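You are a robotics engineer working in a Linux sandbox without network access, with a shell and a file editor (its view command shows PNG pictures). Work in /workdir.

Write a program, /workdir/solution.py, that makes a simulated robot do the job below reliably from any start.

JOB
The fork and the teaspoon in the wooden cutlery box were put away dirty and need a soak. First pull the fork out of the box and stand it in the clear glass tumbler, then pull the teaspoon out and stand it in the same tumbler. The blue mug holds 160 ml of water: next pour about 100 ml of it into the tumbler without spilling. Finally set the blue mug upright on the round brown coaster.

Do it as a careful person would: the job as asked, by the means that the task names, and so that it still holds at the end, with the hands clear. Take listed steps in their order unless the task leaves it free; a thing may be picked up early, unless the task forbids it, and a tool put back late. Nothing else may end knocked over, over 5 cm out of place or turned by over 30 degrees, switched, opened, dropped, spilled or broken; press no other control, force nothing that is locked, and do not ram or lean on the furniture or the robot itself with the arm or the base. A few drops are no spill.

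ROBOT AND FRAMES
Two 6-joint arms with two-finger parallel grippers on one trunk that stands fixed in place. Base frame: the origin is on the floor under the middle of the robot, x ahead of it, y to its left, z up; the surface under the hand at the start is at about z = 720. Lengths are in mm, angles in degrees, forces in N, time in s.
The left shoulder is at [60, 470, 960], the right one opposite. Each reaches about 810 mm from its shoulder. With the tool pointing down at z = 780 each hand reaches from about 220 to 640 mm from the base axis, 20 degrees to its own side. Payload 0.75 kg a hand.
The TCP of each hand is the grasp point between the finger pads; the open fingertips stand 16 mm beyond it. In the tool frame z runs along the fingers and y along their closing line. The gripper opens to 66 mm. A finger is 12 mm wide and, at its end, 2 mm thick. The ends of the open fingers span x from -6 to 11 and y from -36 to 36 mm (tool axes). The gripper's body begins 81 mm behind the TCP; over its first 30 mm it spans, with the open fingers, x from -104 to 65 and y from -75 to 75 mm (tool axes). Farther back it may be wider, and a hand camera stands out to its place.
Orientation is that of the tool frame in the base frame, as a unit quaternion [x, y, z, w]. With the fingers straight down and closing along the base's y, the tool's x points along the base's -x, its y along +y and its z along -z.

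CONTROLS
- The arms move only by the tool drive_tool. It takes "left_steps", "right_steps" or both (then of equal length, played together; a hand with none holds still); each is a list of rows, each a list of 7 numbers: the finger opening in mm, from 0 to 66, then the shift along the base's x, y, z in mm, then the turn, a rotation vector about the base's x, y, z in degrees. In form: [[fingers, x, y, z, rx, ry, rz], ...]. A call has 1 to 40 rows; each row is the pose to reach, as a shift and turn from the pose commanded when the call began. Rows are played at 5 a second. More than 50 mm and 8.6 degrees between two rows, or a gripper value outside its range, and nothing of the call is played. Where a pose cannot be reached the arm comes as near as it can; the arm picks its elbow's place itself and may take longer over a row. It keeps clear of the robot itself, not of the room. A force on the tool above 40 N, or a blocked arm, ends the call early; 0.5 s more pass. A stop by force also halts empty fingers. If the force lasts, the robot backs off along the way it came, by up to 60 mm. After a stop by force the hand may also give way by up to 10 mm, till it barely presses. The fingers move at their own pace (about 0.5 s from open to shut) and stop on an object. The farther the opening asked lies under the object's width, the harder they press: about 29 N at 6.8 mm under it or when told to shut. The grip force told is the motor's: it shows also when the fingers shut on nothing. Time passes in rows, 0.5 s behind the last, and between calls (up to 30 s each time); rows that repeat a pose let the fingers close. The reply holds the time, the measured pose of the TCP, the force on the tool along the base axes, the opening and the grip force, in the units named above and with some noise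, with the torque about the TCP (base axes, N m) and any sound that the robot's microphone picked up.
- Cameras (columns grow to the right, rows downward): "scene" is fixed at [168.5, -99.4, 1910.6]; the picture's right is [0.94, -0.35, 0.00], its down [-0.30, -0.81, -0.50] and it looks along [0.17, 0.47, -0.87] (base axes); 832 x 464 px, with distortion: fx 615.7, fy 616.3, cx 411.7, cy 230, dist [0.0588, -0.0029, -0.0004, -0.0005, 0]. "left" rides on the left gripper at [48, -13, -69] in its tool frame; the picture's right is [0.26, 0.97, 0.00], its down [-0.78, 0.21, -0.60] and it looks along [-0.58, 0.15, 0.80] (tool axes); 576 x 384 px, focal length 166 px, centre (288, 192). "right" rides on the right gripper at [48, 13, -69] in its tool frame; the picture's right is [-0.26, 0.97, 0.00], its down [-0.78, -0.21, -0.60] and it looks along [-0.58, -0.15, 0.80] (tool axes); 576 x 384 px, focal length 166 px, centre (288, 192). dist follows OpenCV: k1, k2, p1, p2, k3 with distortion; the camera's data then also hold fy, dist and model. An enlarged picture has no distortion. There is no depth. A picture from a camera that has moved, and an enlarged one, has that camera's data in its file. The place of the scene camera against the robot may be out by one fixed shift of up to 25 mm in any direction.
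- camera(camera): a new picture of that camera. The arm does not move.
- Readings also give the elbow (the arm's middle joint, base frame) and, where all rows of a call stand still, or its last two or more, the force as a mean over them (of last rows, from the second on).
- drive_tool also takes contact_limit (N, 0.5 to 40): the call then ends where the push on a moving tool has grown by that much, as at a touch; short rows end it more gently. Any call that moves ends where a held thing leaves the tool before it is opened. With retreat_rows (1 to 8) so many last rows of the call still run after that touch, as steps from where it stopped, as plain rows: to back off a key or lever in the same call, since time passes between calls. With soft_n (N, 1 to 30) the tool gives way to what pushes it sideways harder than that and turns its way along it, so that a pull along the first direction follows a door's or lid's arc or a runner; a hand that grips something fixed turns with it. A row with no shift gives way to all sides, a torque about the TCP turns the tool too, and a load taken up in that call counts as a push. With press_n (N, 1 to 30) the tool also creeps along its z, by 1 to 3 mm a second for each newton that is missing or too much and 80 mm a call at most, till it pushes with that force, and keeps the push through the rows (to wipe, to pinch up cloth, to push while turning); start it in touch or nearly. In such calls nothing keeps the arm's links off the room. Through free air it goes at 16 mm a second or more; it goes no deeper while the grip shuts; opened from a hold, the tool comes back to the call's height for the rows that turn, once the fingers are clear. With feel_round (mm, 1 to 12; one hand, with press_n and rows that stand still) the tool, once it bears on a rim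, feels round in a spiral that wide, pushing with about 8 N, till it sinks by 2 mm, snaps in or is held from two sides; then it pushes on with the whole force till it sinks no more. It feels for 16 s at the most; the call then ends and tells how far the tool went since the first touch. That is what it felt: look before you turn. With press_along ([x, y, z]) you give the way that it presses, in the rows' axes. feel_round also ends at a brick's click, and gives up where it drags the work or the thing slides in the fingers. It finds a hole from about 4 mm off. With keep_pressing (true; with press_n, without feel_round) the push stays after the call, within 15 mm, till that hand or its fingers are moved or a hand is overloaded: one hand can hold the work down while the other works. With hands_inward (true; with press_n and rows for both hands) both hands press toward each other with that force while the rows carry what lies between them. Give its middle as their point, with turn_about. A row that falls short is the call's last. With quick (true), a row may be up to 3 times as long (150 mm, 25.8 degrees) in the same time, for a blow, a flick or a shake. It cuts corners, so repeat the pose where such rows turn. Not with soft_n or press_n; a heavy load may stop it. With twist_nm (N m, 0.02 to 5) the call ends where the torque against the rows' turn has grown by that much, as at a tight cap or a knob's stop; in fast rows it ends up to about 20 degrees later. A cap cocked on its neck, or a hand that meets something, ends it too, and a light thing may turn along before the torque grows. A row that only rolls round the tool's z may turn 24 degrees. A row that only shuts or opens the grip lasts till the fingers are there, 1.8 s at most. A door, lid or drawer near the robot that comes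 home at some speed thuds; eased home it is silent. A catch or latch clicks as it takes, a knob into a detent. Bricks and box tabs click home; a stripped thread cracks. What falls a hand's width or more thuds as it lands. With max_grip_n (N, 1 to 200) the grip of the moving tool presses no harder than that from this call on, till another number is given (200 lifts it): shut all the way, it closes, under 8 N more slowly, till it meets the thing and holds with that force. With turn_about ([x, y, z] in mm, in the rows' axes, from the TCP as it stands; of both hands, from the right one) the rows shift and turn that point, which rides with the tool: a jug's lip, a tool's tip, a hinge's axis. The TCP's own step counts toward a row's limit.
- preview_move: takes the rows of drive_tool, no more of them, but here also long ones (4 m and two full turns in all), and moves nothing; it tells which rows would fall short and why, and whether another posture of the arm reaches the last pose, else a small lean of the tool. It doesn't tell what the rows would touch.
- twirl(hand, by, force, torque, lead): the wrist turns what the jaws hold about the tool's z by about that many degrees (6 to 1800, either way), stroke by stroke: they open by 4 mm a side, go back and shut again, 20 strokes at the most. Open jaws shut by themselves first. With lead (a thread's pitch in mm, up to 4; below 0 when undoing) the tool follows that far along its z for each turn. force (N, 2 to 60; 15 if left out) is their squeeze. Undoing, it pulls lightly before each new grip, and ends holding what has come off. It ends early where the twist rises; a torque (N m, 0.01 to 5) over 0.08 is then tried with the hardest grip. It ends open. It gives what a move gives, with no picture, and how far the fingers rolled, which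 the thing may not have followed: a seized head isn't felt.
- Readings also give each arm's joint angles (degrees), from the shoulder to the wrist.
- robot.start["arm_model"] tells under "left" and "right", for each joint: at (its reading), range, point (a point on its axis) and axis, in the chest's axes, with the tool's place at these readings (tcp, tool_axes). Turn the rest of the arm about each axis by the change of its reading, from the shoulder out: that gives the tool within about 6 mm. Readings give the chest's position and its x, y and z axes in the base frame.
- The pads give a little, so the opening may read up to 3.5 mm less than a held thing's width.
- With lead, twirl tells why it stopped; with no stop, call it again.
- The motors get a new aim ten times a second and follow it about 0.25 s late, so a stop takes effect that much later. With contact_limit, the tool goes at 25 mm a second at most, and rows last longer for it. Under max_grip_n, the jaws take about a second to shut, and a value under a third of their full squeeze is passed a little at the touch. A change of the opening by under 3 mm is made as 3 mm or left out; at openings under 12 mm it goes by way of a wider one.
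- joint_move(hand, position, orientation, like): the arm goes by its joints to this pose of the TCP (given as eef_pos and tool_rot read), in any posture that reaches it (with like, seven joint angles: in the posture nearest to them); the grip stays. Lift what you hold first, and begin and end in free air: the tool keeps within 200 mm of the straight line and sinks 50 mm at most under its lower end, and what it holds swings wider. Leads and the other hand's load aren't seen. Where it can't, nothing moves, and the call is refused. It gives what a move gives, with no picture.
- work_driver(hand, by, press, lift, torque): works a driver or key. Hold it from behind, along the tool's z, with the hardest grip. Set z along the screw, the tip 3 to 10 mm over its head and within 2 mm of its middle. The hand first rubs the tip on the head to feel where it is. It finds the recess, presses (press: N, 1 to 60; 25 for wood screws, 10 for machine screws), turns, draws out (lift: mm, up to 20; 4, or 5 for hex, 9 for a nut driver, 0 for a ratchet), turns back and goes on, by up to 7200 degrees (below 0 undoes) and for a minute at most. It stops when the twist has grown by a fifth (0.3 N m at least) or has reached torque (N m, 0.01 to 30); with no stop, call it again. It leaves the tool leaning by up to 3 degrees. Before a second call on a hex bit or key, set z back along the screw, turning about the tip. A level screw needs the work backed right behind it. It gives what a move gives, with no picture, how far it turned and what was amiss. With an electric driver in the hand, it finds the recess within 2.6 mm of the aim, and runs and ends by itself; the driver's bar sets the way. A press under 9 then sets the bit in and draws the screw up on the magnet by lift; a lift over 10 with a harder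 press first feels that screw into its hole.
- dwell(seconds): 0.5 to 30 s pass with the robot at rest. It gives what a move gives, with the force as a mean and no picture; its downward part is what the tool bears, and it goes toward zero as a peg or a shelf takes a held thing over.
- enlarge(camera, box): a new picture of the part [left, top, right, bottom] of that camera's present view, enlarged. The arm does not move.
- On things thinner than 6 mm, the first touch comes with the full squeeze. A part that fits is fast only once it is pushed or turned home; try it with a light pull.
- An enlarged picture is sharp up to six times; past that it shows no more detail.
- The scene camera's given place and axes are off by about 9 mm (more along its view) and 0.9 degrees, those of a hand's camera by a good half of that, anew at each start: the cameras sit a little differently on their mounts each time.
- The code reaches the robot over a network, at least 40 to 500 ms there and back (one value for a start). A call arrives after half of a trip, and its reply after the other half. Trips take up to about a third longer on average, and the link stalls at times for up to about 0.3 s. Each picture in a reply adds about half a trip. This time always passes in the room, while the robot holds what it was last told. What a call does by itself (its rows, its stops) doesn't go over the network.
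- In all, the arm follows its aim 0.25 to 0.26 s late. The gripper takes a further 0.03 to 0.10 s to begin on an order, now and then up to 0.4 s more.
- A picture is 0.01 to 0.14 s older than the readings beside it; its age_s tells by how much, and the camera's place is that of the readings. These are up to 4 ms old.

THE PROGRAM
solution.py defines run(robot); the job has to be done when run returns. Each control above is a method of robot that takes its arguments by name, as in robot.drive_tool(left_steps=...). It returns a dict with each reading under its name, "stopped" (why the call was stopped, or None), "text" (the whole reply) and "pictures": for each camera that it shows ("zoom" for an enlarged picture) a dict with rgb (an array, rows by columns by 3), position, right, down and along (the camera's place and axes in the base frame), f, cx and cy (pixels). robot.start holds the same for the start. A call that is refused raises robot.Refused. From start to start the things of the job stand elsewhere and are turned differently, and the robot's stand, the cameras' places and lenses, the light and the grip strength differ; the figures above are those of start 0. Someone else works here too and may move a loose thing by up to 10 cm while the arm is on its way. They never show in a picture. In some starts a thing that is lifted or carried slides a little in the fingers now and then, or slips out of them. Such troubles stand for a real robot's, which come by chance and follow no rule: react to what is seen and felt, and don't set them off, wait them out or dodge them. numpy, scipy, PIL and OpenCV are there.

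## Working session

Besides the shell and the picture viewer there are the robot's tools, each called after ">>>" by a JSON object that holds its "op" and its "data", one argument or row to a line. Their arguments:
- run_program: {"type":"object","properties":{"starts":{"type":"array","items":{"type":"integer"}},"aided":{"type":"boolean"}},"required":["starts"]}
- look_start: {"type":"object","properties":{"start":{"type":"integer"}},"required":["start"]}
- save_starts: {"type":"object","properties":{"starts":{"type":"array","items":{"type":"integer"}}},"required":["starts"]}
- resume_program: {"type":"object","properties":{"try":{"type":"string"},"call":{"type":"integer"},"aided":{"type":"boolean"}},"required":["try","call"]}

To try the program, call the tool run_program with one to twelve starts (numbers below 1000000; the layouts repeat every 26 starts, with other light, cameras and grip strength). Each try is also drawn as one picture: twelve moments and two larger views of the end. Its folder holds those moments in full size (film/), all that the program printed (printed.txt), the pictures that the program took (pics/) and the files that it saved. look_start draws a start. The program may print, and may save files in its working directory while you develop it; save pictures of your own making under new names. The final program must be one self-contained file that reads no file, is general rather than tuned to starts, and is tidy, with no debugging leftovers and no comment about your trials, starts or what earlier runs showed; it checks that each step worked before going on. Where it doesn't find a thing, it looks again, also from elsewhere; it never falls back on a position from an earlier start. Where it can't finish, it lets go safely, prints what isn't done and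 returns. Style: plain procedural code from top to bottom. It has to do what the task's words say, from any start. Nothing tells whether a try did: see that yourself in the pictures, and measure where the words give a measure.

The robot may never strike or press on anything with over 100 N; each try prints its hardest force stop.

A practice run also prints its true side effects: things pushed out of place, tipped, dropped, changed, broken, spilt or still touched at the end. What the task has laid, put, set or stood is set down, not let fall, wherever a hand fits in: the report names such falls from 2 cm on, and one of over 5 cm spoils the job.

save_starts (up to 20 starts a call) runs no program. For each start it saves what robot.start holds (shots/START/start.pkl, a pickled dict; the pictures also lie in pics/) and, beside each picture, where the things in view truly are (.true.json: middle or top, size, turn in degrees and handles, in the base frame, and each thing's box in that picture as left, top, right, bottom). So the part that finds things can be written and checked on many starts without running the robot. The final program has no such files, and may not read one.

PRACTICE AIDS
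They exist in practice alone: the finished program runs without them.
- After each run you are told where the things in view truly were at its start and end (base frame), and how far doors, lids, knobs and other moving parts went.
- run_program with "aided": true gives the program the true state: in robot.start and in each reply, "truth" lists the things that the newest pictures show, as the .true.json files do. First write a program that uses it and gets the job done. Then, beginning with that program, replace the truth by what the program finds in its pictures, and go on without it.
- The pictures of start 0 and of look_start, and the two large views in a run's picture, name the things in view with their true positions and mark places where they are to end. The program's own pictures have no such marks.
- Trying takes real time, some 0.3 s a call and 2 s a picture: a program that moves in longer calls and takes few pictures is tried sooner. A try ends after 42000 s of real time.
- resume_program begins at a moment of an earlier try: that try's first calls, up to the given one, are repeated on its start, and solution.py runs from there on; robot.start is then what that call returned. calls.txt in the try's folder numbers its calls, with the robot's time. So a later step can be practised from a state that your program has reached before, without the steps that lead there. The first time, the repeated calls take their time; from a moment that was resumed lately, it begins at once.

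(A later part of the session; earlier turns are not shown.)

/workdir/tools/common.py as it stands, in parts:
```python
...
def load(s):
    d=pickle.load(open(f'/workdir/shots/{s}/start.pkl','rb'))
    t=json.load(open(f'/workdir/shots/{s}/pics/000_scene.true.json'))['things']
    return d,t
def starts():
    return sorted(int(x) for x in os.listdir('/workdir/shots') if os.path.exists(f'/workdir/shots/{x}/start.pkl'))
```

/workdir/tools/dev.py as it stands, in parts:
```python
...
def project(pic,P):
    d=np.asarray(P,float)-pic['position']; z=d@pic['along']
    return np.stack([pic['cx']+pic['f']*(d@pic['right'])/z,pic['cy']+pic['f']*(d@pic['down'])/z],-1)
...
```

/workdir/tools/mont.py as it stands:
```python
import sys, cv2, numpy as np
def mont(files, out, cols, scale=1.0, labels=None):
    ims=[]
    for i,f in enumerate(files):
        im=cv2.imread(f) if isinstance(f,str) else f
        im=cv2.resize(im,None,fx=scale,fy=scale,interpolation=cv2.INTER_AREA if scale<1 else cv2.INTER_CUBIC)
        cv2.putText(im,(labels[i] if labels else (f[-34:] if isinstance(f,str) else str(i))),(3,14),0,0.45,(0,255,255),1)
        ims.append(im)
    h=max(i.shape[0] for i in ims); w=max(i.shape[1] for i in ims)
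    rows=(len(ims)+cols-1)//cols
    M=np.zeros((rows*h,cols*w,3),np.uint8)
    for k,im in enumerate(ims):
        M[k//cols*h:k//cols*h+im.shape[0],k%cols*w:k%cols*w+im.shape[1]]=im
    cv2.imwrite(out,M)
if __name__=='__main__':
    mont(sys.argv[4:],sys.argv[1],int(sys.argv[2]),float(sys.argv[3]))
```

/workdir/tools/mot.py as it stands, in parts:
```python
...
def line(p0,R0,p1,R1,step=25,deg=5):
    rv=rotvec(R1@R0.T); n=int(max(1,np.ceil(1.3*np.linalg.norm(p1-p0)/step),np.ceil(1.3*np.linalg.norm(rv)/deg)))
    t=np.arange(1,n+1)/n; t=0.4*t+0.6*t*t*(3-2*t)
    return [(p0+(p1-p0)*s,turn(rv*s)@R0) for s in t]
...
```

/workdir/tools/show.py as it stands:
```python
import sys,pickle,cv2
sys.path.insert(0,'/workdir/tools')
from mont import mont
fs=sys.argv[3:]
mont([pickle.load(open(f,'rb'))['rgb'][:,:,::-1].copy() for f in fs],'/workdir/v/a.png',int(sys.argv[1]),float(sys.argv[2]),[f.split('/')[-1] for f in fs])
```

>>> {"op": "resume_program", "data": {
  "try": "runs/009_start9",
  "call": 34,
  "aided": true
}}

```text
start 9: the program ran to its end; ended at 102 s after 55 calls; force stops 0; side effects: mug is still touched; picture: runs/010_start9/film.png
truly, at the start (base frame, mm): fork middle [569.0, -257.0, 804.0], turned 86.0 degrees; tumbler middle [241.0, -202.0, 766.0], turned 38.0 degrees; teaspoon middle [615.0, -274.0, 784.0], turned -95.0 degrees; mug middle [242.0, -25.0, 767.0], turned -87.0 degrees; coaster middle [405.0, -92.0, 723.0], turned 108.0 degrees; lid middle [443.0, 48.0, 873.0], turned -84.0 degrees; kettle lid middle [325.0, -455.0, 935.0], turned to -0.0 degrees (shut 0.0, open 82.0); coffee jar middle [443.0, 48.0, 801.0], turned -84.0 degrees; mug middle [301.0, 170.0, 767.0], turned -94.0 degrees; water bottle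 middle [482.0, 186.0, 826.0], turned -94.0 degrees; kettle middle [301.0, -466.0, 835.0], turned -154.0 degrees; sugar bowl lid middle [585.0, -1.0, 796.0], turned -74.0 degrees; sugar bowl middle [585.0, -1.0, 752.0], turned -74.0 degrees; lid middle [606.0, 158.0, 827.0], turned -89.0 degrees; tea tin middle [606.0, 158.0, 776.0], turned -89.0 degrees; kettle base middle [328.0, -453.0, 730.0], turned -94.0 degrees
truly, at the end (base frame, mm): fork middle [569.0, -257.0, 804.0], turned 86.0 degrees; tumbler middle [241.0, -202.0, 766.0], turned 38.0 degrees; teaspoon middle [615.0, -274.0, 784.0], turned -95.0 degrees; mug middle [273.0, -146.0, 890.0], turned -69.0 degrees; coaster middle [405.0, -92.0, 723.0], turned 108.0 degrees; lid middle [443.0, 48.0, 873.0], turned -84.0 degrees; coffee jar middle [443.0, 48.0, 801.0], turned -84.0 degrees; mug middle [301.0, 170.0, 767.0], turned -94.0 degrees; water bottle middle [482.0, 186.0, 826.0], turned -94.0 degrees; sugar bowl lid middle [585.0, -1.0, 796.0], turned -74.0 degrees; sugar bowl middle [585.0, -1.0, 752.0], turned -74.0 degrees; kettle lid middle [325.0, -455.0, 935.0], turned to -0.0 degrees (shut 0.0, open 82.0); kettle middle [301.0, -466.0, 835.0], turned -154.0 degrees; cutlery box middle [591.0, -282.0, 767.0], turned -94.0 degrees; tea tin middle [606.0, 158.0, 776.0], turned -89.0 degrees; kettle base middle [328.0, -453.0, 730.0], turned -94.0 degrees
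truly, parts that move: kettle lid turns from 0 (shut) to 82 (open) degrees: -0 at the start, -0 to -0 on the way, -0 at the end
    [285.0, -173.0, 883.0] -69.0 3 [833.0, 933.0]
    [285.0, -173.0, 883.0] -69.0 3 [833.0, 933.0]
go right [ 284.5 -108.   926.2] errs [4.9] [ 0.8 -0.5  0.5] F [10.0, 14.3, -6.1] w 3.8 33.1 q [ 56.5   5.6 112.3   5.3  41.1 -88. ] []
20 []
    [273.0, -137.0, 882.0] -67.0 24 [812.0, 953.0]
go right [ 282.1 -118.3  921.3] errs [7.2] [ 0.8 -0.8 -0.1] F [8.5, 13.5, -7.7] w 3.5 33.1 q [  54.3   -1.2  130.6   36.5   11.9 -119.7] []
40 []
    [281.0, -135.0, 869.0] -62.0 43 [788.0, 950.0]
go right [ 279.9 -126.1  911.3] errs [10.0] [-4.1  1.5 -0.6] F [2.6, 7.0, -2.1] w 3.5 33.1 q [  53.6   -1.2  136.    92.8    7.8 -176.3] ['right hand out of reach, approached as far as the arm can: row 5 (row 5: joint 6 at its end (1 is at the shoulder); short by 4.0 mm and 2.0 degrees)']
50 []
    [280.0, -143.0, 856.0] -61.0 47 [774.0, 938.0]
go right [ 279.8 -126.3  911.1] errs [14.6] [-8.6  3.8 -0.8] F [0.3, 3.7, -3.9] w 3.5 33.1 q [  53.6   -1.2  136.    92.3    7.8 -175.7] ['right hand out of reach, approached as far as the arm can: row 2 (row 2: joint 6 at its end (1 is at the shoulder); short by 3.0 mm and 2.0 degrees)']
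55 []
    [280.0, -144.0, 856.0] -61.0 47 [774.0, 937.0]
go right [ 280.6 -126.9  910.8] errs [16.7] [-13.    6.1  -0.7] F [1.5, 6.2, -2.7] w 3.5 32.3 q [  53.2   -1.2  136.    91.7    8.3 -175.2] ['right hand out of reach, approached as far as the arm can: row 3 (row 3: joint 6 at its end (1 is at the shoulder); short by 4.0 mm and 3.0 degrees)']
60 []
    [281.0, -144.0, 856.0] -61.0 47 [774.0, 937.0]
go right [ 280.5 -127.1  910.6] errs [17.7] [-17.6   8.3  -0.6] F [5.0, 8.1, -6.9] w 3.5 33.5 q [  53.2   -1.2  136.    91.1    8.3 -174.6] ['right hand out of reach, approached as far as the arm can: row 4 (row 4: joint 6 at its end (1 is at the shoulder); short by 4.0 mm and 3.0 degrees)']
65 []
    [280.0, -145.0, 855.0] -61.0 46 [774.0, 937.0]
go right [ 280.6 -126.9  915.9] errs [23.9] [-21.5  10.2  -0.7] F [7.2, 11.4, -6.5] w 3.5 33.0 q [  53.2   -2.   136.    90.     8.3 -173.3] ['right hand out of reach, approached as far as the arm can: row 4 (row 4: joint 6 at its end (1 is at the shoulder); short by 1.0 mm and 3.0 degrees)']
70 []
    [281.0, -144.0, 861.0] -61.0 47 [779.0, 943.0]
    [273.0, -146.0, 890.0] -69.0 4 [839.0, 941.0]
```

```bash
cd /workdir/runs/; python3 ../tools/show.py 3 1 009_start9/0[2-6]*.pkl 010_start9/0[4679]*.pkl
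```

```text
(no output)
```

View /workdir/v/a.png

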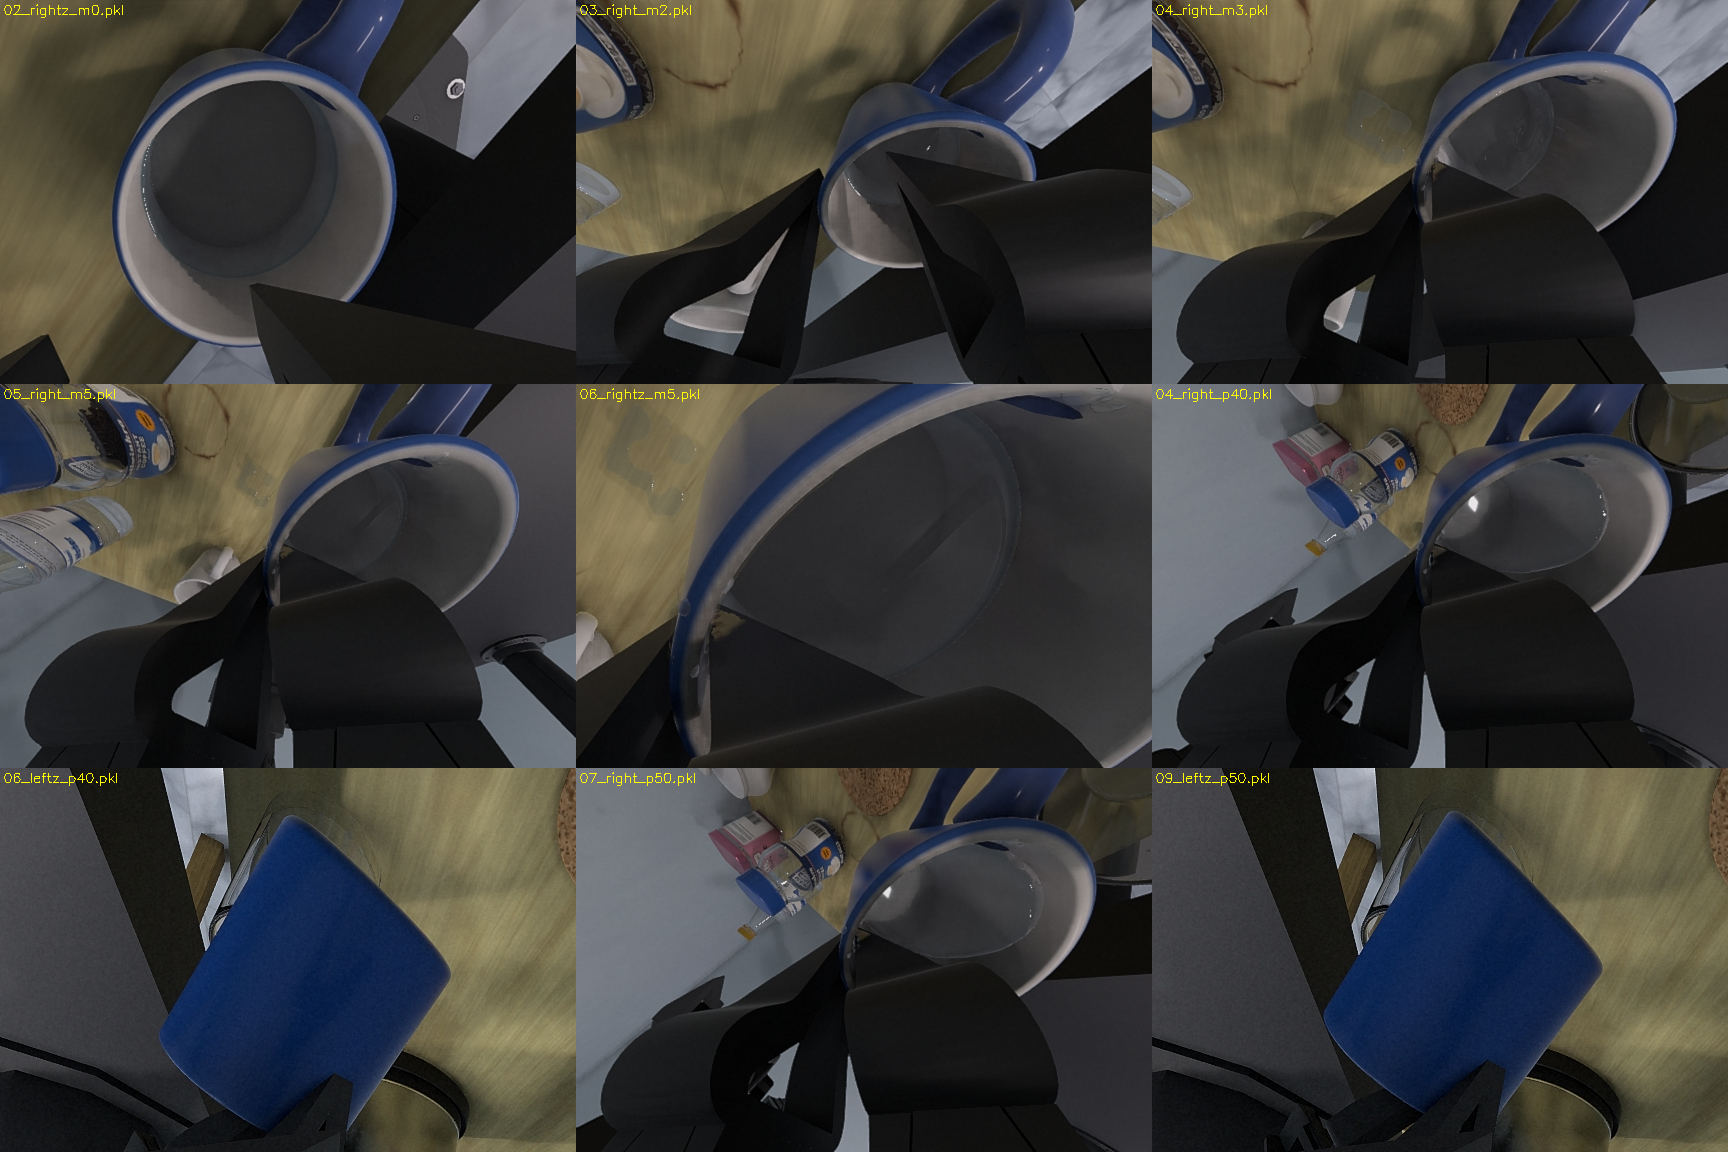

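```bash
cd /workdir
cat > tools/vis.py <<'E'
import numpy as np, cv2
from scipy.spatial.transform import Rotation
X, Y, Z = np.eye(3)
def turn(v):
    v=np.asarray(v,float)
    return Rotation.from_rotvec(np.radians(v.reshape(-1,3))).as_matrix().reshape(v.shape[:-1]+(3,3))
def project(pic, points):
    axes = np.array([pic['right'], pic['down'], pic['along']], np.float32)
    c = (points.reshape(-1,3) - pic['position']).astype(np.float32) @ axes.T
    uv = c[:, :2] / np.maximum(c[:, 2:], 1.0) * np.float32(pic['f']) + np.float32([pic['cx']-0.5, pic['cy']-0.5])
    return uv.reshape(points.shape[:-1]+(2,))
def sample(image, uv):
    flat = uv.reshape(-1, 2).astype(np.float32)
    pad = np.zeros((-len(flat) % 1024, 2), np.float32)
    out = cv2.remap(image, np.vstack([flat, pad]).reshape(-1, 1024, 2), None, cv2.INTER_LINEAR)
    return out.reshape((-1,) + image.shape[2:])[:len(flat)].reshape(uv.shape[:-1] + image.shape[2:])
def edge_map(rgb, faint=0.012):
    r, g, b = np.log(cv2.GaussianBlur(rgb.astype(np.float32), (0, 0), 1.0) + 15).transpose(2, 0, 1)
    tones = np.dstack([(r + g + b) / 3, 0.8 * (r - b), 0.8 * (r - g)])
    gx, gy = cv2.Sobel(tones, -1, 1, 0, scale=1 / 8), cv2.Sobel(tones, -1, 0, 1, scale=1 / 8)
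    twice = ((gx + 1j * gy) ** 2).sum(2)
    size, angle = np.sqrt(np.abs(twice)).astype(np.float32), np.angle(twice) / 2
    at = np.dstack(np.meshgrid(np.arange(rgb.shape[1]), np.arange(rgb.shape[0])))
    step = np.dstack([np.cos(angle), np.sin(angle)])
    crest = (size >= sample(size, at + step)) & (size >= sample(size, at - step))
    weight = crest * size**2 / (size**2 + faint**2)
    return (np.dstack([np.cos(2 * angle), np.sin(2 * angle)]) * weight[..., None]).astype(np.float32)
def softened(pic, blur):
    if 'edges' not in pic: pic['edges']=edge_map(pic['rgb'])
    if ('edges', blur) not in pic:
        pic['edges', blur] = cv2.GaussianBlur(pic['edges'], (0, 0), blur) * (2.5 * blur)
    return pic['edges', blur]
def strokes(pic, ends):
    uv = project(pic, ends)
    run = uv[..., 1, :] - uv[..., 0, :]
    run /= np.linalg.norm(run, axis=-1, keepdims=True) + 1e-6
    return (uv[..., 0, :]+uv[..., 1, :])/2, np.stack([-run[..., 1], run[..., 0]], -1)
def agreement(pic, at, normal, blur):
    e = sample(softened(pic, blur), at)
    return e[..., 0] * (normal[..., 0]**2 - normal[..., 1]**2) + 2 * e[..., 1] * normal[..., 0] * normal[..., 1]
def scores(pics, model, xs, blur):
    out=[]
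    for part in np.array_split(xs, 1 + len(xs) // 2000):
        out.append(np.mean([np.minimum(agreement(pic, *strokes(pic, model(part, pic)), blur),1).mean(-1) for pic in pics], 0))
    return np.concatenate(out)
def polish(pics, model, x, centre, spread, reaches=(6,4,3,2,1.5,1.5,1.2)):
    for reach in reaches:
        offsets = np.linspace(-2 * reach, 2 * reach, 25)
        A, b = [np.eye(len(x))], [(centre - x) / spread]
        for pic in pics:
            at, normal = strokes(pic, model(np.vstack([x, x + 0.02 * np.diag(spread)]), pic))
            n = normal[0]
            pull = np.maximum(agreement(pic, at[0][:, None] + n[:, None] * offsets[:, None], n[:, None], 0.8), 0)**2
            pull = pull * np.exp(-0.5 * (offsets / reach)**2)
            best=offsets[pull.argmax(1)]
            near=pull*(np.abs(offsets-best[:,None])<=max(1.5,reach/3))
            miss = (near * offsets).sum(1) / (near.sum(1) + 1e-9)
            weight = np.sqrt(np.minimum(pull.max(1),1)) / reach
            A.append(((at[1:] - at[0]) * n).sum(-1).T / 0.02 * weight[:, None]); b.append(miss * weight)
        x = x + np.linalg.lstsq(np.vstack(A), np.concatenate(b), rcond=None)[0] * spread
    return x
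def fit(pics, model, centre, spread, tries=12000, blur=4):
    centre, spread = np.asarray(centre, float), np.asarray(spread, float)
    rng = np.random.default_rng(0)
    merit = lambda xs, b: scores(pics, model, xs, b) - 0.004 * (((xs - centre) / spread)**2).sum(1)
    xs = centre + spread * rng.normal(size=(tries, len(centre)))
    pic=pics[0]
    at,n=strokes(pic,model(np.vstack([centre, centre + 0.02 * np.diag(spread)]), pic))
    J=((at[1:]-at[0])*n[0]).sum(-1)/0.02
    for b in (blur, blur*0.75, blur*0.5):
        xs = xs[np.argsort(-merit(xs, b))[:tries//80]]
        jitter=np.linalg.cholesky(np.linalg.inv(J@J.T/J.shape[1]/(0.5*b)**2+4*np.eye(len(centre))))
        xs = np.vstack([xs,np.repeat(xs,16,0) + rng.normal(size=(len(xs)*16, len(centre)))@jitter.T*spread])
    xs = xs[np.argsort(-merit(xs, blur*0.5))[:240:20]]
    xs = np.array([polish(pics, model, x, centre, spread) for x in xs])
    x = xs[merit(xs, 1.0).argmax()]
    return x, scores(pics, model, x[None], 1.0)[0]
def dashes(corners, step=3.0):
    out = []
    for a, b in zip(np.array(corners[:-1], float), np.array(corners[1:], float)):
        p = np.linspace(a, b, 1 + max(1, int(np.linalg.norm(b - a) / step)))
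        out.append(np.stack([p[:-1], p[1:]], 1))
    return np.concatenate(out)
def placed(shape, R, p):
    return (shape.reshape(-1,3).astype(np.float32) @ np.swapaxes(R,-1,-2).astype(np.float32) + p[:, None].astype(np.float32)).reshape((len(p),)+shape.shape)
def box_outline(eye):
    top=95
    parts = [dashes([(-50, -42, top), (50, -42, top), (50, 42, top), (-50, 42, top), (-50, -42, top)],5)]
    for a, b in ((-45, -2.5), (2.5, 45)):
        parts.append(dashes([(a, -37, top), (b, -37, top), (b, 37, top), (a, 37, top), (a, -37, top)],5))
    ring=np.array([(-50,-42),(50,-42),(50,42),(-50,42),(-50,-42)],float)
    for a,b in zip(ring[:-1],ring[1:]):
        if (eye[:2]-(a+b)/2)@(a+b)>0:
            parts.append(dashes([(*a,top),(*a,0),(*b,0),(*b,top)],6))
    return np.concatenate(parts)
def draw(pic, ends, col=(0,255,0), im=None, gamma=0.7):
    if im is None: im=(255*(pic['rgb'][:,:,::-1]/255.)**gamma).astype(np.uint8).copy()
    for a,b in project(pic,ends):
        m=(a+b)/2; a=m+(a-m)*0.4; b=m+(b-m)*.4
        if np.abs(m).max()<5000: cv2.line(im,tuple((a*16).astype(int)),tuple((b*16).astype(int)),col,1,cv2.LINE_AA,4)
    return im
E
cat > /tmp/t.py <<'E'
import sys,glob,pickle,time; sys.path.insert(0,'/workdir/tools')
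from vis import *; from mont import mont
np.set_printoptions(precision=1,suppress=True,linewidth=200)
ims=[]
for f in sorted(glob.glob('/workdir/runs/005_start9/*z_box.pkl')):
    pic=pickle.load(open(f,'rb')); c=np.array([591,-282,720.]); R0=turn([0,0,-4])
    shape=box_outline(R0.T@(pic['position']-c))-[0,0,70]
    model=lambda x,pic: placed(shape,turn(x[:,3:])@R0,c+[0,0,70]+x[:,:3])
    t=time.time(); x,s=fit([pic],model,np.zeros(6),[15,15,15,3,3,3])
    Q=turn(x[3:]); tcp=np.array(pic['readings']['right_eef_pos'])
    true=lambda p: Q.T@(p-c-[0,0,70]-x[:3])+c+[0,0,70]
    print(f[-18:],x,round(s,2),round(time.time()-t,1),'cam err',true(pic['position'])-pic['position'],'tool frame', Rotation.from_quat(pic['readings']['right_tool_rot']).as_matrix().T@-x[3:], pic['readings']['right_joint angles'])
    ims.append(draw(pic,model(x[None],pic)[0]))
mont(ims,'/workdir/v/a.png',3,0.8)
E
python3 /tmp/t.py
```

```text
/04_scenez_box.pkl [26.2  5.2 -3.5  0.8 -0.2  0.6] 0.67 1.0 cam err [-22.   11.9   3.3] tool frame [0.8 0.2 0.6] [28.5, -5.8, 0.0, 79.4, 0.2, 106.9, 28.5]
/06_rightz_box.pkl [-1.8 -1.6  0.3 -1.6  1.2  3.6] 0.66 0.6 cam err [-3.2  6.7 -4.3] tool frame [-1.6 -1.2  3.6] [31.6, 8.4, 0.0, 75.6, 0.2, 95.8, 31.7]
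/08_rightz_box.pkl [-3.1 -3.2  2.1 -1.2  1.2  3.8] 0.66 0.7 cam err [-0.1  7.8 -4.6] tool frame [-1.2 -1.2  3.8] [26.6, 22.9, 0.0, 69.7, -0.1, 87.4, 26.3]
/10_rightz_box.pkl [-1.5 -8.7  1.8 -2.8  1.   3.3] 0.67 0.9 cam err [ 2.   8.7 -1.4] tool frame [-0.8 -0.9  4.3] [34.1, 14.6, 0.0, 97.6, -23.7, 44.6, 47.8]
/12_rightz_box.pkl [ 2.4 -9.4  4.5 -3.7 -0.2  2.2] 0.62 0.8 cam err [ 0.4  7.  -0. ] tool frame [-0.7  0.1  4.2] [38.7, 13.3, 0.0, 114.7, -75.2, 29.5, 100.1]
/14_rightz_box.pkl [ 0.7 -6.   4.4 -3.3 -0.1  2.3] 0.63 0.9 cam err [3.2 4.8 1.1] tool frame [-0.3  0.2  4. ] [36.3, 24.0, 0.0, 106.0, -77.9, 27.5, 127.1]
/16_rightz_box.pkl [  3.6 -10.2   6.5  -3.7  -0.2   2.2] 0.57 0.8 cam err [-1.5  8.6 -3.3] tool frame [-0.7 -0.1  4.3] [38.7, 14.6, 0.0, 113.8, -74.6, 29.7, 69.5]
/18_rightz_box.pkl [ 8.3 -2.9 13.1 -3.5 -0.7  1.8] 0.5 0.7 cam err [ -5.2  -5.9 -10.4] tool frame [ 0.1 -0.7  4. ] [40.3, 13.3, 0.0, 118.4, -97.0, 34.2, -48.3]
```

View /workdir/v/a.png

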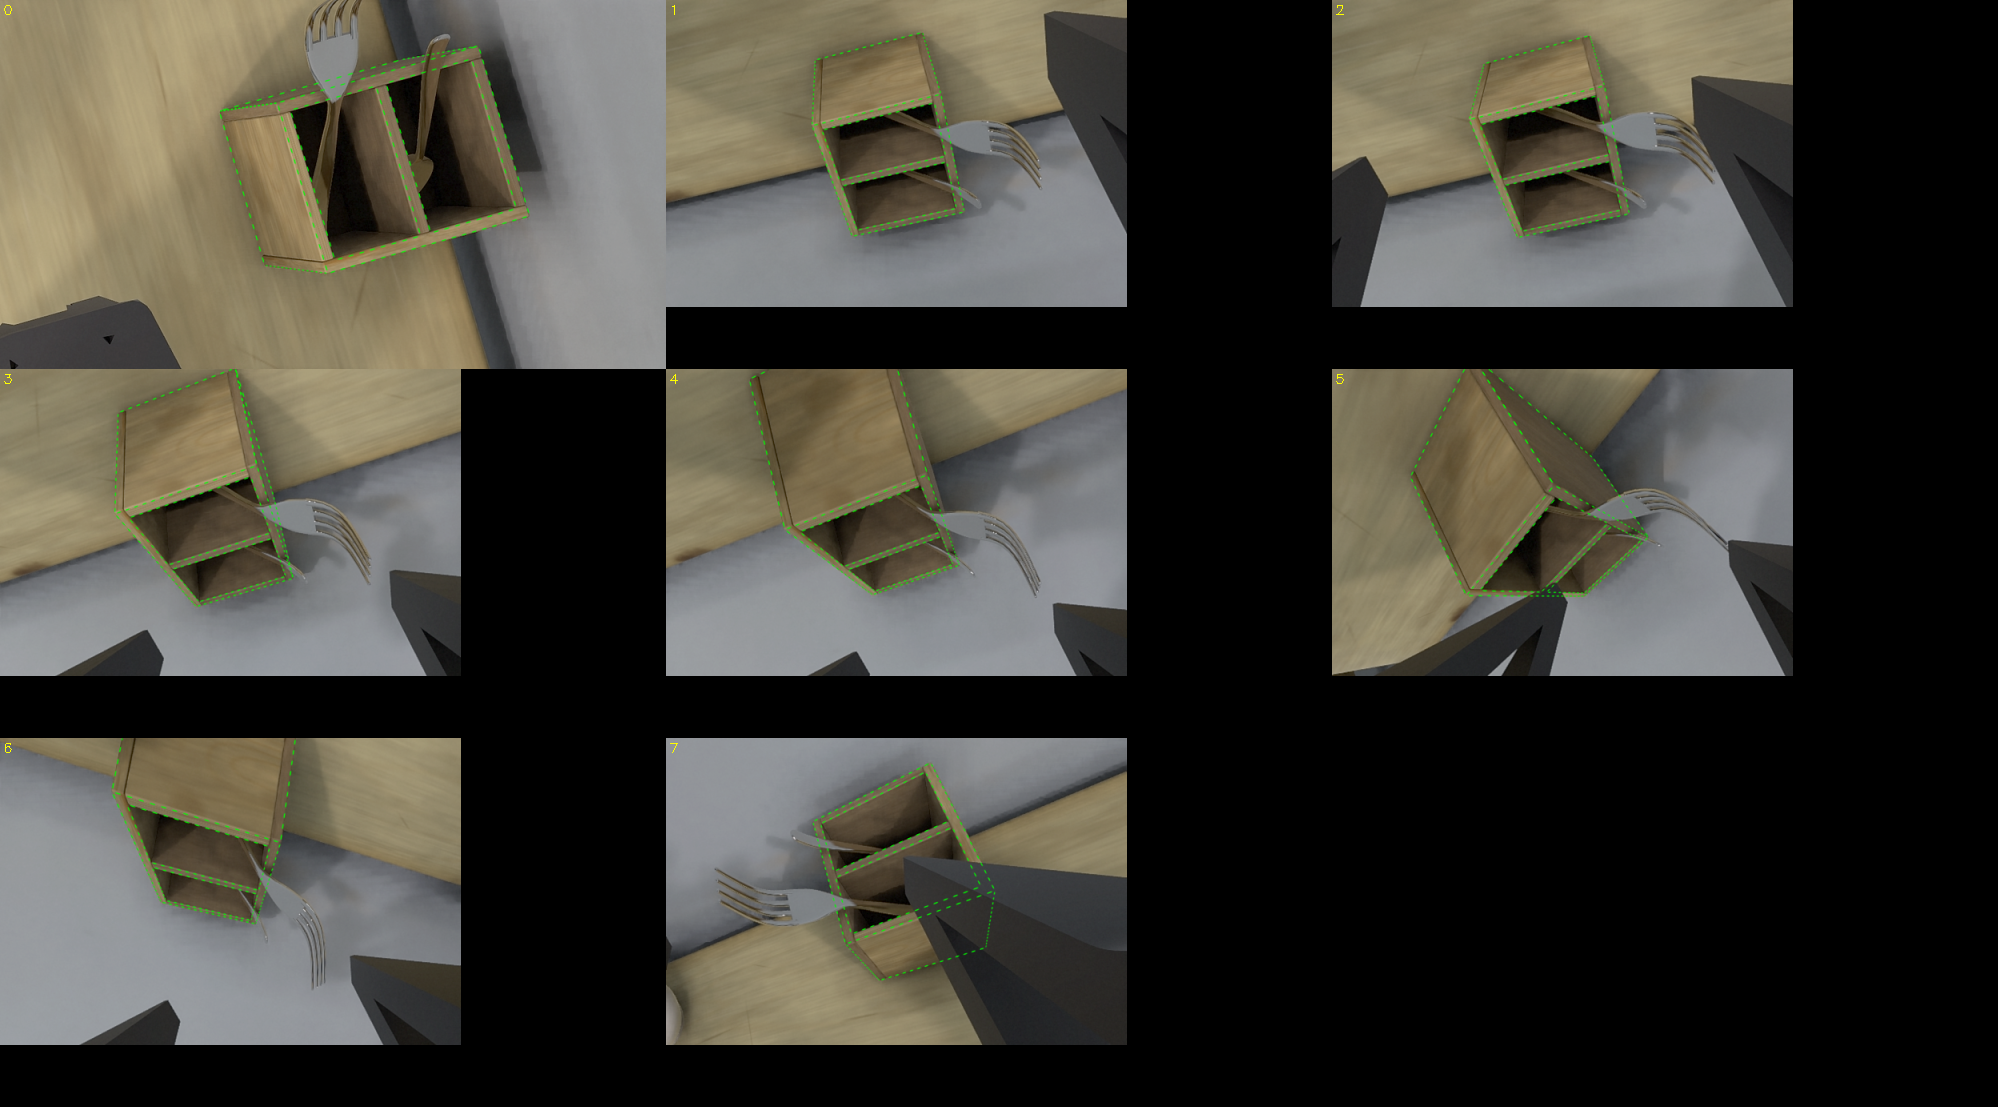

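```bash
cd /workdir; cat > /tmp/t.py <<'E'
import sys,glob,pickle,time; sys.path.insert(0,'/workdir/tools')
from vis import *; from mont import mont; from common import *
from scipy.optimize import least_squares
np.set_printoptions(precision=2,suppress=True,linewidth=200)
def toolpic(d,h):
    p=dict(d['pictures'][h]); R=Rot.from_quat(d[h+'_tool_rot']).as_matrix()
    p['position']=R.T@(p['position']-np.array(d[h+'_eef_pos']))
    for k in ('right','down','along'): p[k]=R.T@p[k]
    return p
def fingers(g,w=66):
    xa,ya,xb,sx,sy,bx=g; out=[]
    for s in (1,-1):
        A=np.array([xa,s*(w/2+ya),16]); B=np.array([xb,s*w/2,16])
        out+= [dashes([A,A+22*np.array([sx,s*sy,-1])],1.5),dashes([B,B+45*np.array([bx,0,-1])],2),dashes([[xa,s*w/2,16],B],1)]
    return np.concatenate(out)
g=np.array([6,1.5,-6,0.25,0.25,-0.15])
pics=[toolpic(load(s)[0],h) for s in (0,1,3,9) for h in ('left','right')]
ims=[]
for p in pics[:6]:
    im=draw(p,fingers(g))
    ims.append(im[100:330,130:450])
mont(ims,'/workdir/v/a.png',3,2)
E
python3 /tmp/t.py
```

```text
(no output)
```

View /workdir/v/a.png

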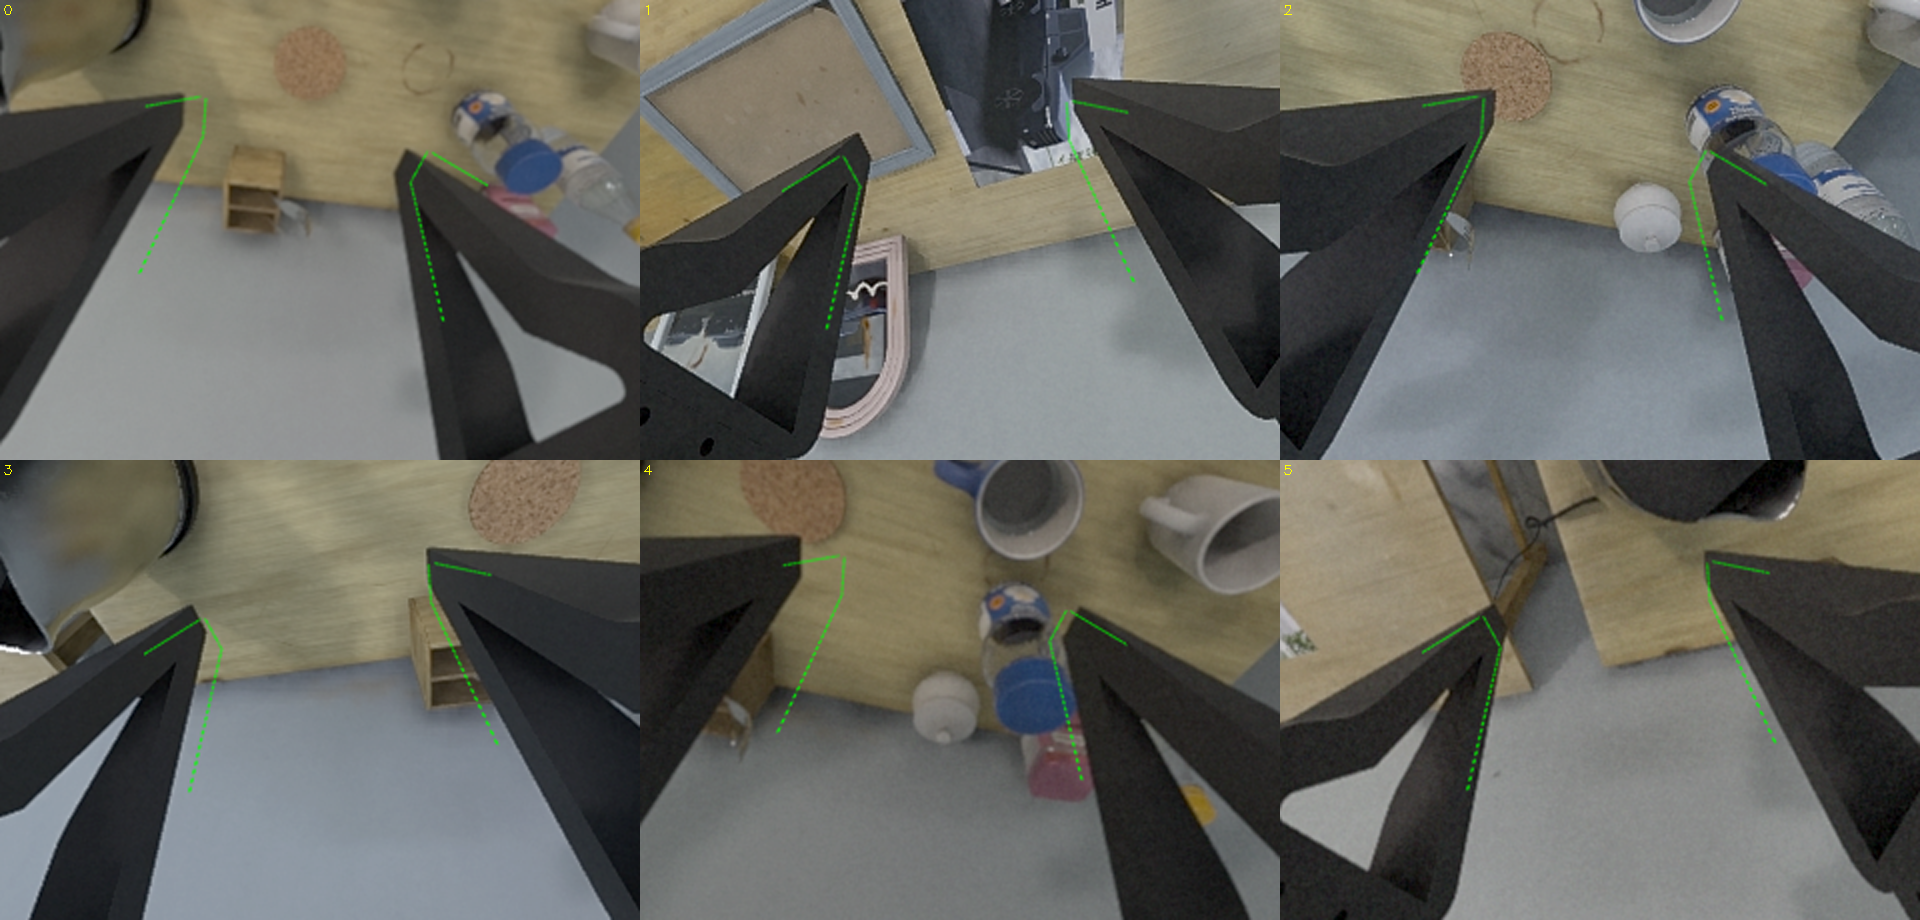

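```bash
cd /workdir; cat > /tmp/t.py <<'E'
import sys,glob,pickle,time; sys.path.insert(0,'/workdir/tools')
from vis import *; from mont import mont; from common import *
np.set_printoptions(precision=2,suppress=True,linewidth=200)
def toolpic(d,h):
    p=dict(d['pictures'][h]); R=Rot.from_quat(d[h+'_tool_rot']).as_matrix()
    p['position']=R.T@(p['position']-np.array(d[h+'_eef_pos']))
    for k in ('right','down','along'): p[k]=R.T@p[k]
    return p
def seg(a,b,n):
    p=np.linspace(a,b,n+1); return np.stack([p[:-1],p[1:]],1)
def fingers(g,w=66):
    xa,ya,sx,sy,bx,by=g; out=[]
    for s in (1,-1):
        A=np.array([xa,s*(w/2+ya),16]); B=np.array([-6,s*w/2,16])
        out+= [seg(A,A+28*np.array([sx,s*sy,-1]),20),seg(B,B+50*np.array([bx,s*by,-1]),28),seg([xa,s*w/2,16],B,12)]
    return np.concatenate(out)
g=np.array([6,1.5,0.3,0.25,-0.15,0])
pics=[toolpic(load(s)[0],h) for s in starts()[:20] for h in ('left','right')]
def mk(shape):
    def model(x,pic):
        R=turn(x[:,3:6]); return placed(shape-pic['position'],R,pic['position']+x[:,:3])
    return model
xs=[fit([p],mk(fingers(g)),np.zeros(6),[5,4,6,.6,.6,.6],tries=3000)[0] for p in pics]
for it in range(6):
    # joint polish of shape
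    for p,x in zip(pics,xs): p['x']=x
    def model(G,pic): return np.stack([mk(fingers(gg))(pic['x'][None],pic)[0] for gg in G])
    g=polish(pics,model,g,g,np.array([1,1,.1,.1,.1,.001]),(3,2,1.5))
    xs=[polish([p],mk(fingers(g)),x,np.zeros(6),np.array([5,4,6,.6,.6,.6]),(3,2,1.5,1.2)) for p,x in zip(pics,xs)]
    sc=[scores([p],mk(fingers(g)),x[None],1.0)[0] for p,x in zip(pics,xs)]
    print(g,np.mean(xs[0::2],0),np.mean(xs[1::2],0),np.std(xs,0),np.mean(sc),np.min(sc))
print(np.array(sc))
ims=[draw(p,mk(fingers(g))(x[None],p)[0])[100:330,130:450] for p,x in zip(pics[:6],xs)]
mont(ims,'/workdir/v/a.png',3,2)
E
python3 /tmp/t.py
```

```text
[ 6.43  1.05  0.26  0.28 -0.15  0.  ] [ 3.26 -3.32 -4.87 -0.71  0.24 -0.2 ] [ 4.11  3.18 -3.53  0.96  0.26  0.32] [3.95 4.3  4.83 0.94 0.35 0.41] 0.656324 0.5519446
[ 6.54  0.72  0.26  0.29 -0.15  0.  ] [ 3.27 -3.25 -4.26 -0.7   0.15 -0.18] [ 4.11  3.1  -2.85  0.92  0.17  0.32] [3.98 4.24 4.77 0.92 0.33 0.41] 0.65839636 0.5528273
[ 6.56  0.41  0.25  0.3  -0.15  0.01] [ 3.18 -3.23 -3.79 -0.73  0.18 -0.16] [ 4.04  3.   -2.26  0.86  0.16  0.3 ] [4.02 4.2  4.72 0.91 0.3  0.4 ] 0.6641411 0.54515725
[ 6.55  0.11  0.25  0.31 -0.14  0.01] [ 3.06 -3.19 -3.42 -0.77  0.25 -0.13] [ 3.94  2.91 -1.8   0.83  0.19  0.29] [4.04 4.15 4.71 0.9  0.29 0.38] 0.6734474 0.5417586
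[ 6.5  -0.14  0.25  0.31 -0.14  0.01] [ 2.94 -3.13 -3.18 -0.77  0.35 -0.09] [ 3.86  2.8  -1.49  0.79  0.25  0.25] [4.05 4.09 4.73 0.89 0.28 0.36] 0.68172604 0.53856033
[ 6.45 -0.38  0.25  0.31 -0.14  0.01] [ 2.85 -3.05 -3.01 -0.76  0.44 -0.06] [ 3.78  2.7  -1.28  0.77  0.33  0.22] [4.06 4.03 4.76 0.88 0.27 0.35] 0.68820107 0.5356858
[0.75 0.75 0.7  0.71 0.72 0.68 0.68 0.7  0.67 0.65 0.7  0.68 0.72 0.56 0.73 0.72 0.69 0.63 0.72 0.69 0.7  0.71 0.71 0.54 0.7  0.7  0.75 0.69 0.68 0.65 0.69 0.65 0.72 0.56 0.73 0.73 0.71 0.7  0.73
 0.62]
```

View /workdir/v/a.png

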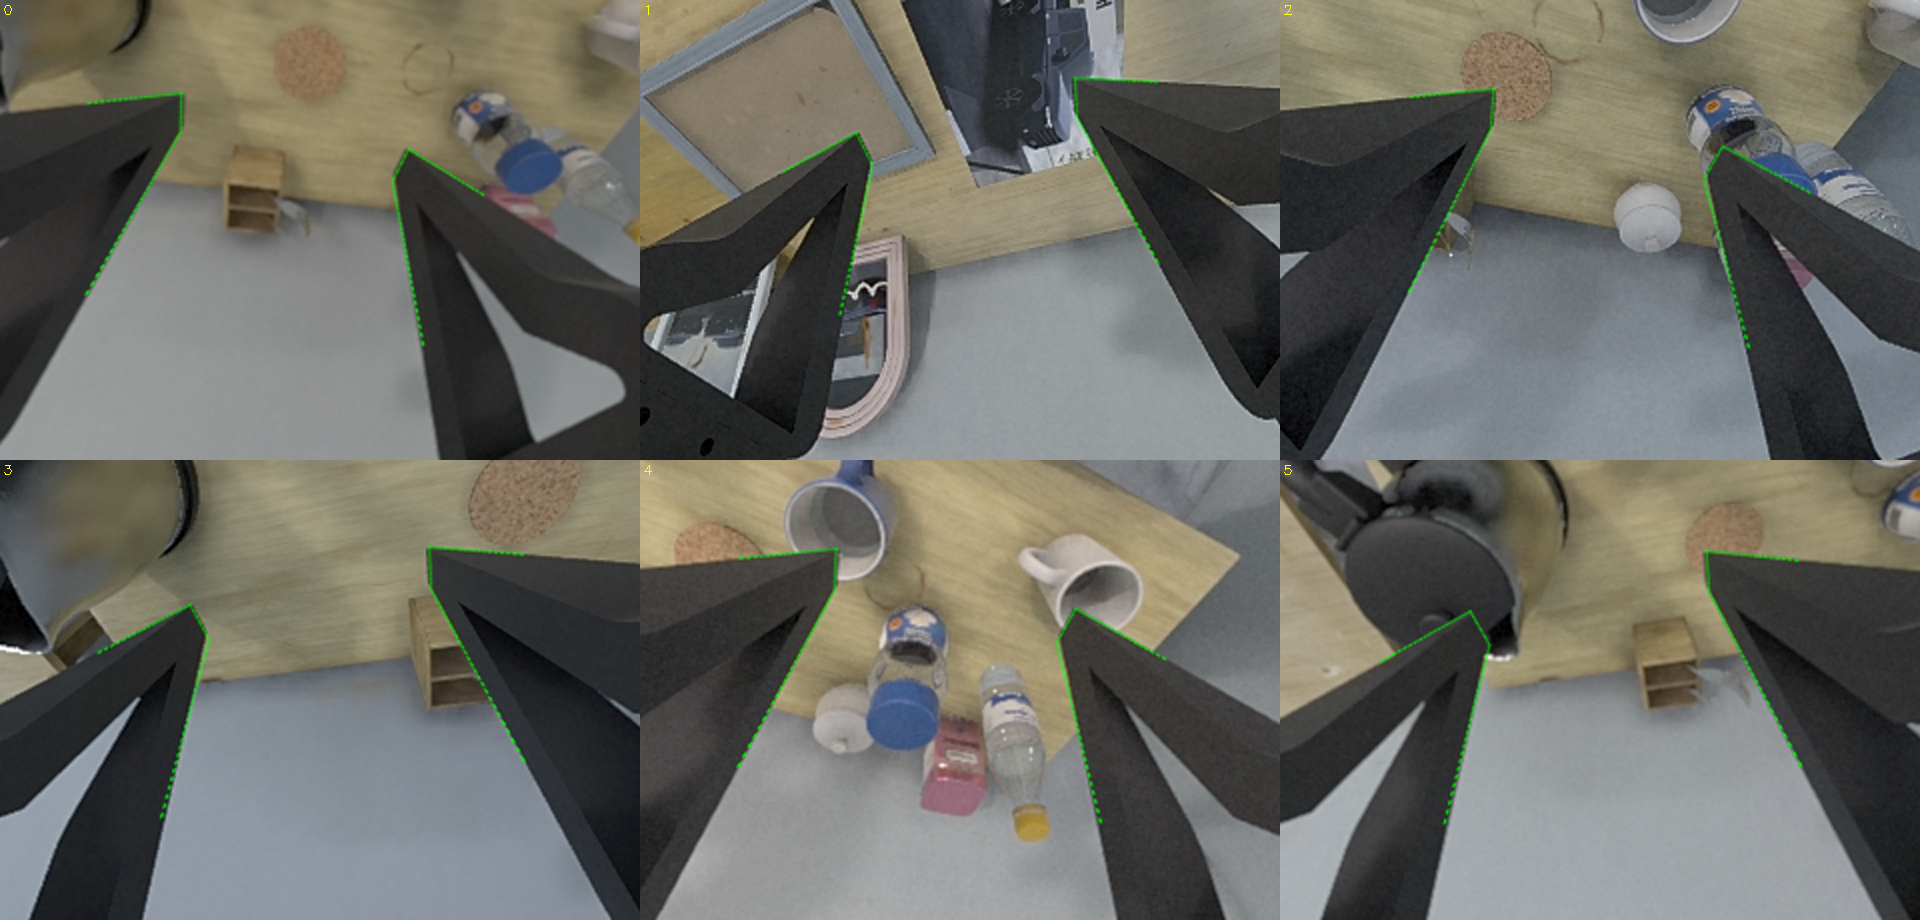

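```bash
cd /workdir; cat > /tmp/t2.py <<'E'
exec(open('/tmp/t.py').read().split('g=np.array')[0])
pics=[toolpic(load(s)[0],h) for s in starts() for h in ('left','right')]
def fingers(g):
    xa,ya,sx,sy,bx,by,xb,zb,za,yt=g; out=[]
    for s in (1,-1):
        A=np.array([xa,s*(33+ya),za]); B=np.array([xb,s*33,zb])
        out+= [seg(A,A+28*np.array([sx,s*sy,-1]),20),seg(B,B+50*np.array([bx,s*by,-1]),28),seg([xa,s*(33+yt),za],B,12)]
    return np.concatenate(out)
def mk(shape):
    def model(x,pic):
        R=turn(x[:,3:6]); return placed(shape-pic['position'],R,pic['position']+x[:,:3])
    return model
g=np.array([6.45,0,.25,.31,-.14,0,-6,16,16,0]); g0=g.copy()
sp=np.array([5,5,6,.6,.6,.6]); gs=np.array([5,2,.2,.2,.2,.05,5,.3,1,.3])
xs=np.array([fit([p],mk(fingers(g)),np.zeros(6),sp,tries=3000)[0] for p in pics])
for it,reach in enumerate((3,2,2,1.5,1.5,1.2,1.2,1.2)):
    n=len(pics); H=np.zeros((10+6*n,)*2); b=np.zeros(10+6*n)
    for i,(p,x) in enumerate(zip(pics,xs)):
        E=[mk(fingers(g))(x[None],p)[0]]+[mk(fingers(g+0.02*d))(x[None],p)[0] for d in np.diag(gs)]+list(mk(fingers(g))(x+0.02*np.diag(sp),p))
        at,nn=strokes(p,np.array(E)); nn=nn[0]; off=np.linspace(-2*reach,2*reach,25)
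        pull=np.maximum(agreement(p,at[0][:,None]+nn[:,None]*off[:,None],nn[:,None],0.8),0)**2*np.exp(-.5*(off/reach)**2)
        miss=(pull*off).sum(1)/(pull.sum(1)+1e-9)*1.1; w=np.sqrt(np.minimum(pull.max(1),1))/0.7
        J=((at[1:]-at[0])*nn).sum(-1).T/0.02*w[:,None]; idx=np.r_[0:10,10+6*i:16+6*i]
        H[np.ix_(idx,idx)]+=J.T@J; b[idx]+=J.T@(miss*w)
    H+=np.eye(len(H)); b[:10]+=(g0-g)/gs; b[10:]+=(-xs/sp).ravel()
    d=np.linalg.solve(H,b); g=g+d[:10]*gs; xs=xs+d[10:].reshape(-1,6)*sp
    sc=[scores([p],mk(fingers(g)),x[None],1.0)[0] for p,x in zip(pics,xs)]
    print(np.round(g,3).tolist(),np.mean(xs[0::2],0),np.mean(xs[1::2],0),np.std(xs,0),np.mean(sc),np.min(sc))
print(np.abs(xs).max(0)); print(xs[18:20])
E
python3 /tmp/t2.py
```

```text
[8.671, 1.631, 0.226, 0.386, -0.324, 0.083, -0.913, 15.709, 16.921, -0.072] [-0.32 -0.52 -2.02 -0.07  0.15  0.18] [ 0.51  0.97 -0.32 -0.03 -0.16 -0.22] [4.44 3.26 5.07 0.31 0.39 0.41] 0.82603693 0.53536075
[8.275, 2.368, 0.236, 0.354, -0.341, 0.09, -0.687, 15.833, 16.716, 0.149] [-0.31 -0.48 -1.4  -0.06  0.16  0.14] [ 0.51  0.94  0.38 -0.08 -0.17 -0.15] [4.41 3.23 5.22 0.32 0.38 0.4 ] 0.84224045 0.550544
[8.243, 2.476, 0.236, 0.353, -0.343, 0.091, -0.653, 15.877, 16.613, 0.179] [-0.33 -0.47 -1.33 -0.06  0.18  0.13] [ 0.52  0.92  0.5  -0.1  -0.18 -0.14] [4.44 3.22 5.24 0.33 0.39 0.4 ] 0.8434449 0.56009215
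[8.348, 2.294, 0.232, 0.361, -0.343, 0.09, -0.642, 15.88, 16.572, 0.178] [-0.31 -0.47 -1.32 -0.06  0.16  0.13] [ 0.5   0.97  0.49 -0.08 -0.16 -0.11] [4.45 3.22 5.22 0.32 0.37 0.38] 0.8440465 0.5676819
[8.384, 2.211, 0.23, 0.365, -0.343, 0.091, -0.645, 15.872, 16.553, 0.173] [-0.3  -0.46 -1.31 -0.05  0.15  0.13] [ 0.5   0.98  0.49 -0.08 -0.15 -0.1 ] [4.46 3.22 5.21 0.32 0.36 0.38] 0.8438731 0.5682252
[8.444, 2.092, 0.228, 0.371, -0.343, 0.091, -0.642, 15.873, 16.533, 0.167] [-0.28 -0.46 -1.31 -0.05  0.13  0.14] [ 0.48  1.02  0.46 -0.07 -0.14 -0.08] [4.47 3.23 5.2  0.32 0.34 0.37] 0.84358877 0.5690318
[8.475, 2.025, 0.227, 0.375, -0.343, 0.091, -0.638, 15.877, 16.535, 0.165] [-0.27 -0.45 -1.32 -0.05  0.13  0.14] [ 0.47  1.03  0.44 -0.06 -0.13 -0.08] [4.47 3.23 5.19 0.32 0.33 0.36] 0.84331703 0.56945205
[8.488, 1.995, 0.226, 0.376, -0.343, 0.091, -0.637, 15.873, 16.531, 0.164] [-0.27 -0.45 -1.31 -0.05  0.12  0.14] [ 0.46  1.03  0.44 -0.06 -0.13 -0.08] [4.47 3.23 5.18 0.32 0.33 0.36] 0.84320784 0.5694123
[12.48  8.28 15.88  0.79  0.95  1.01]
[[-5.78 -0.48  8.41  0.37 -0.12 -0.02]
 [ 3.39 -2.59 -5.8   0.05  0.2   0.37]]
```

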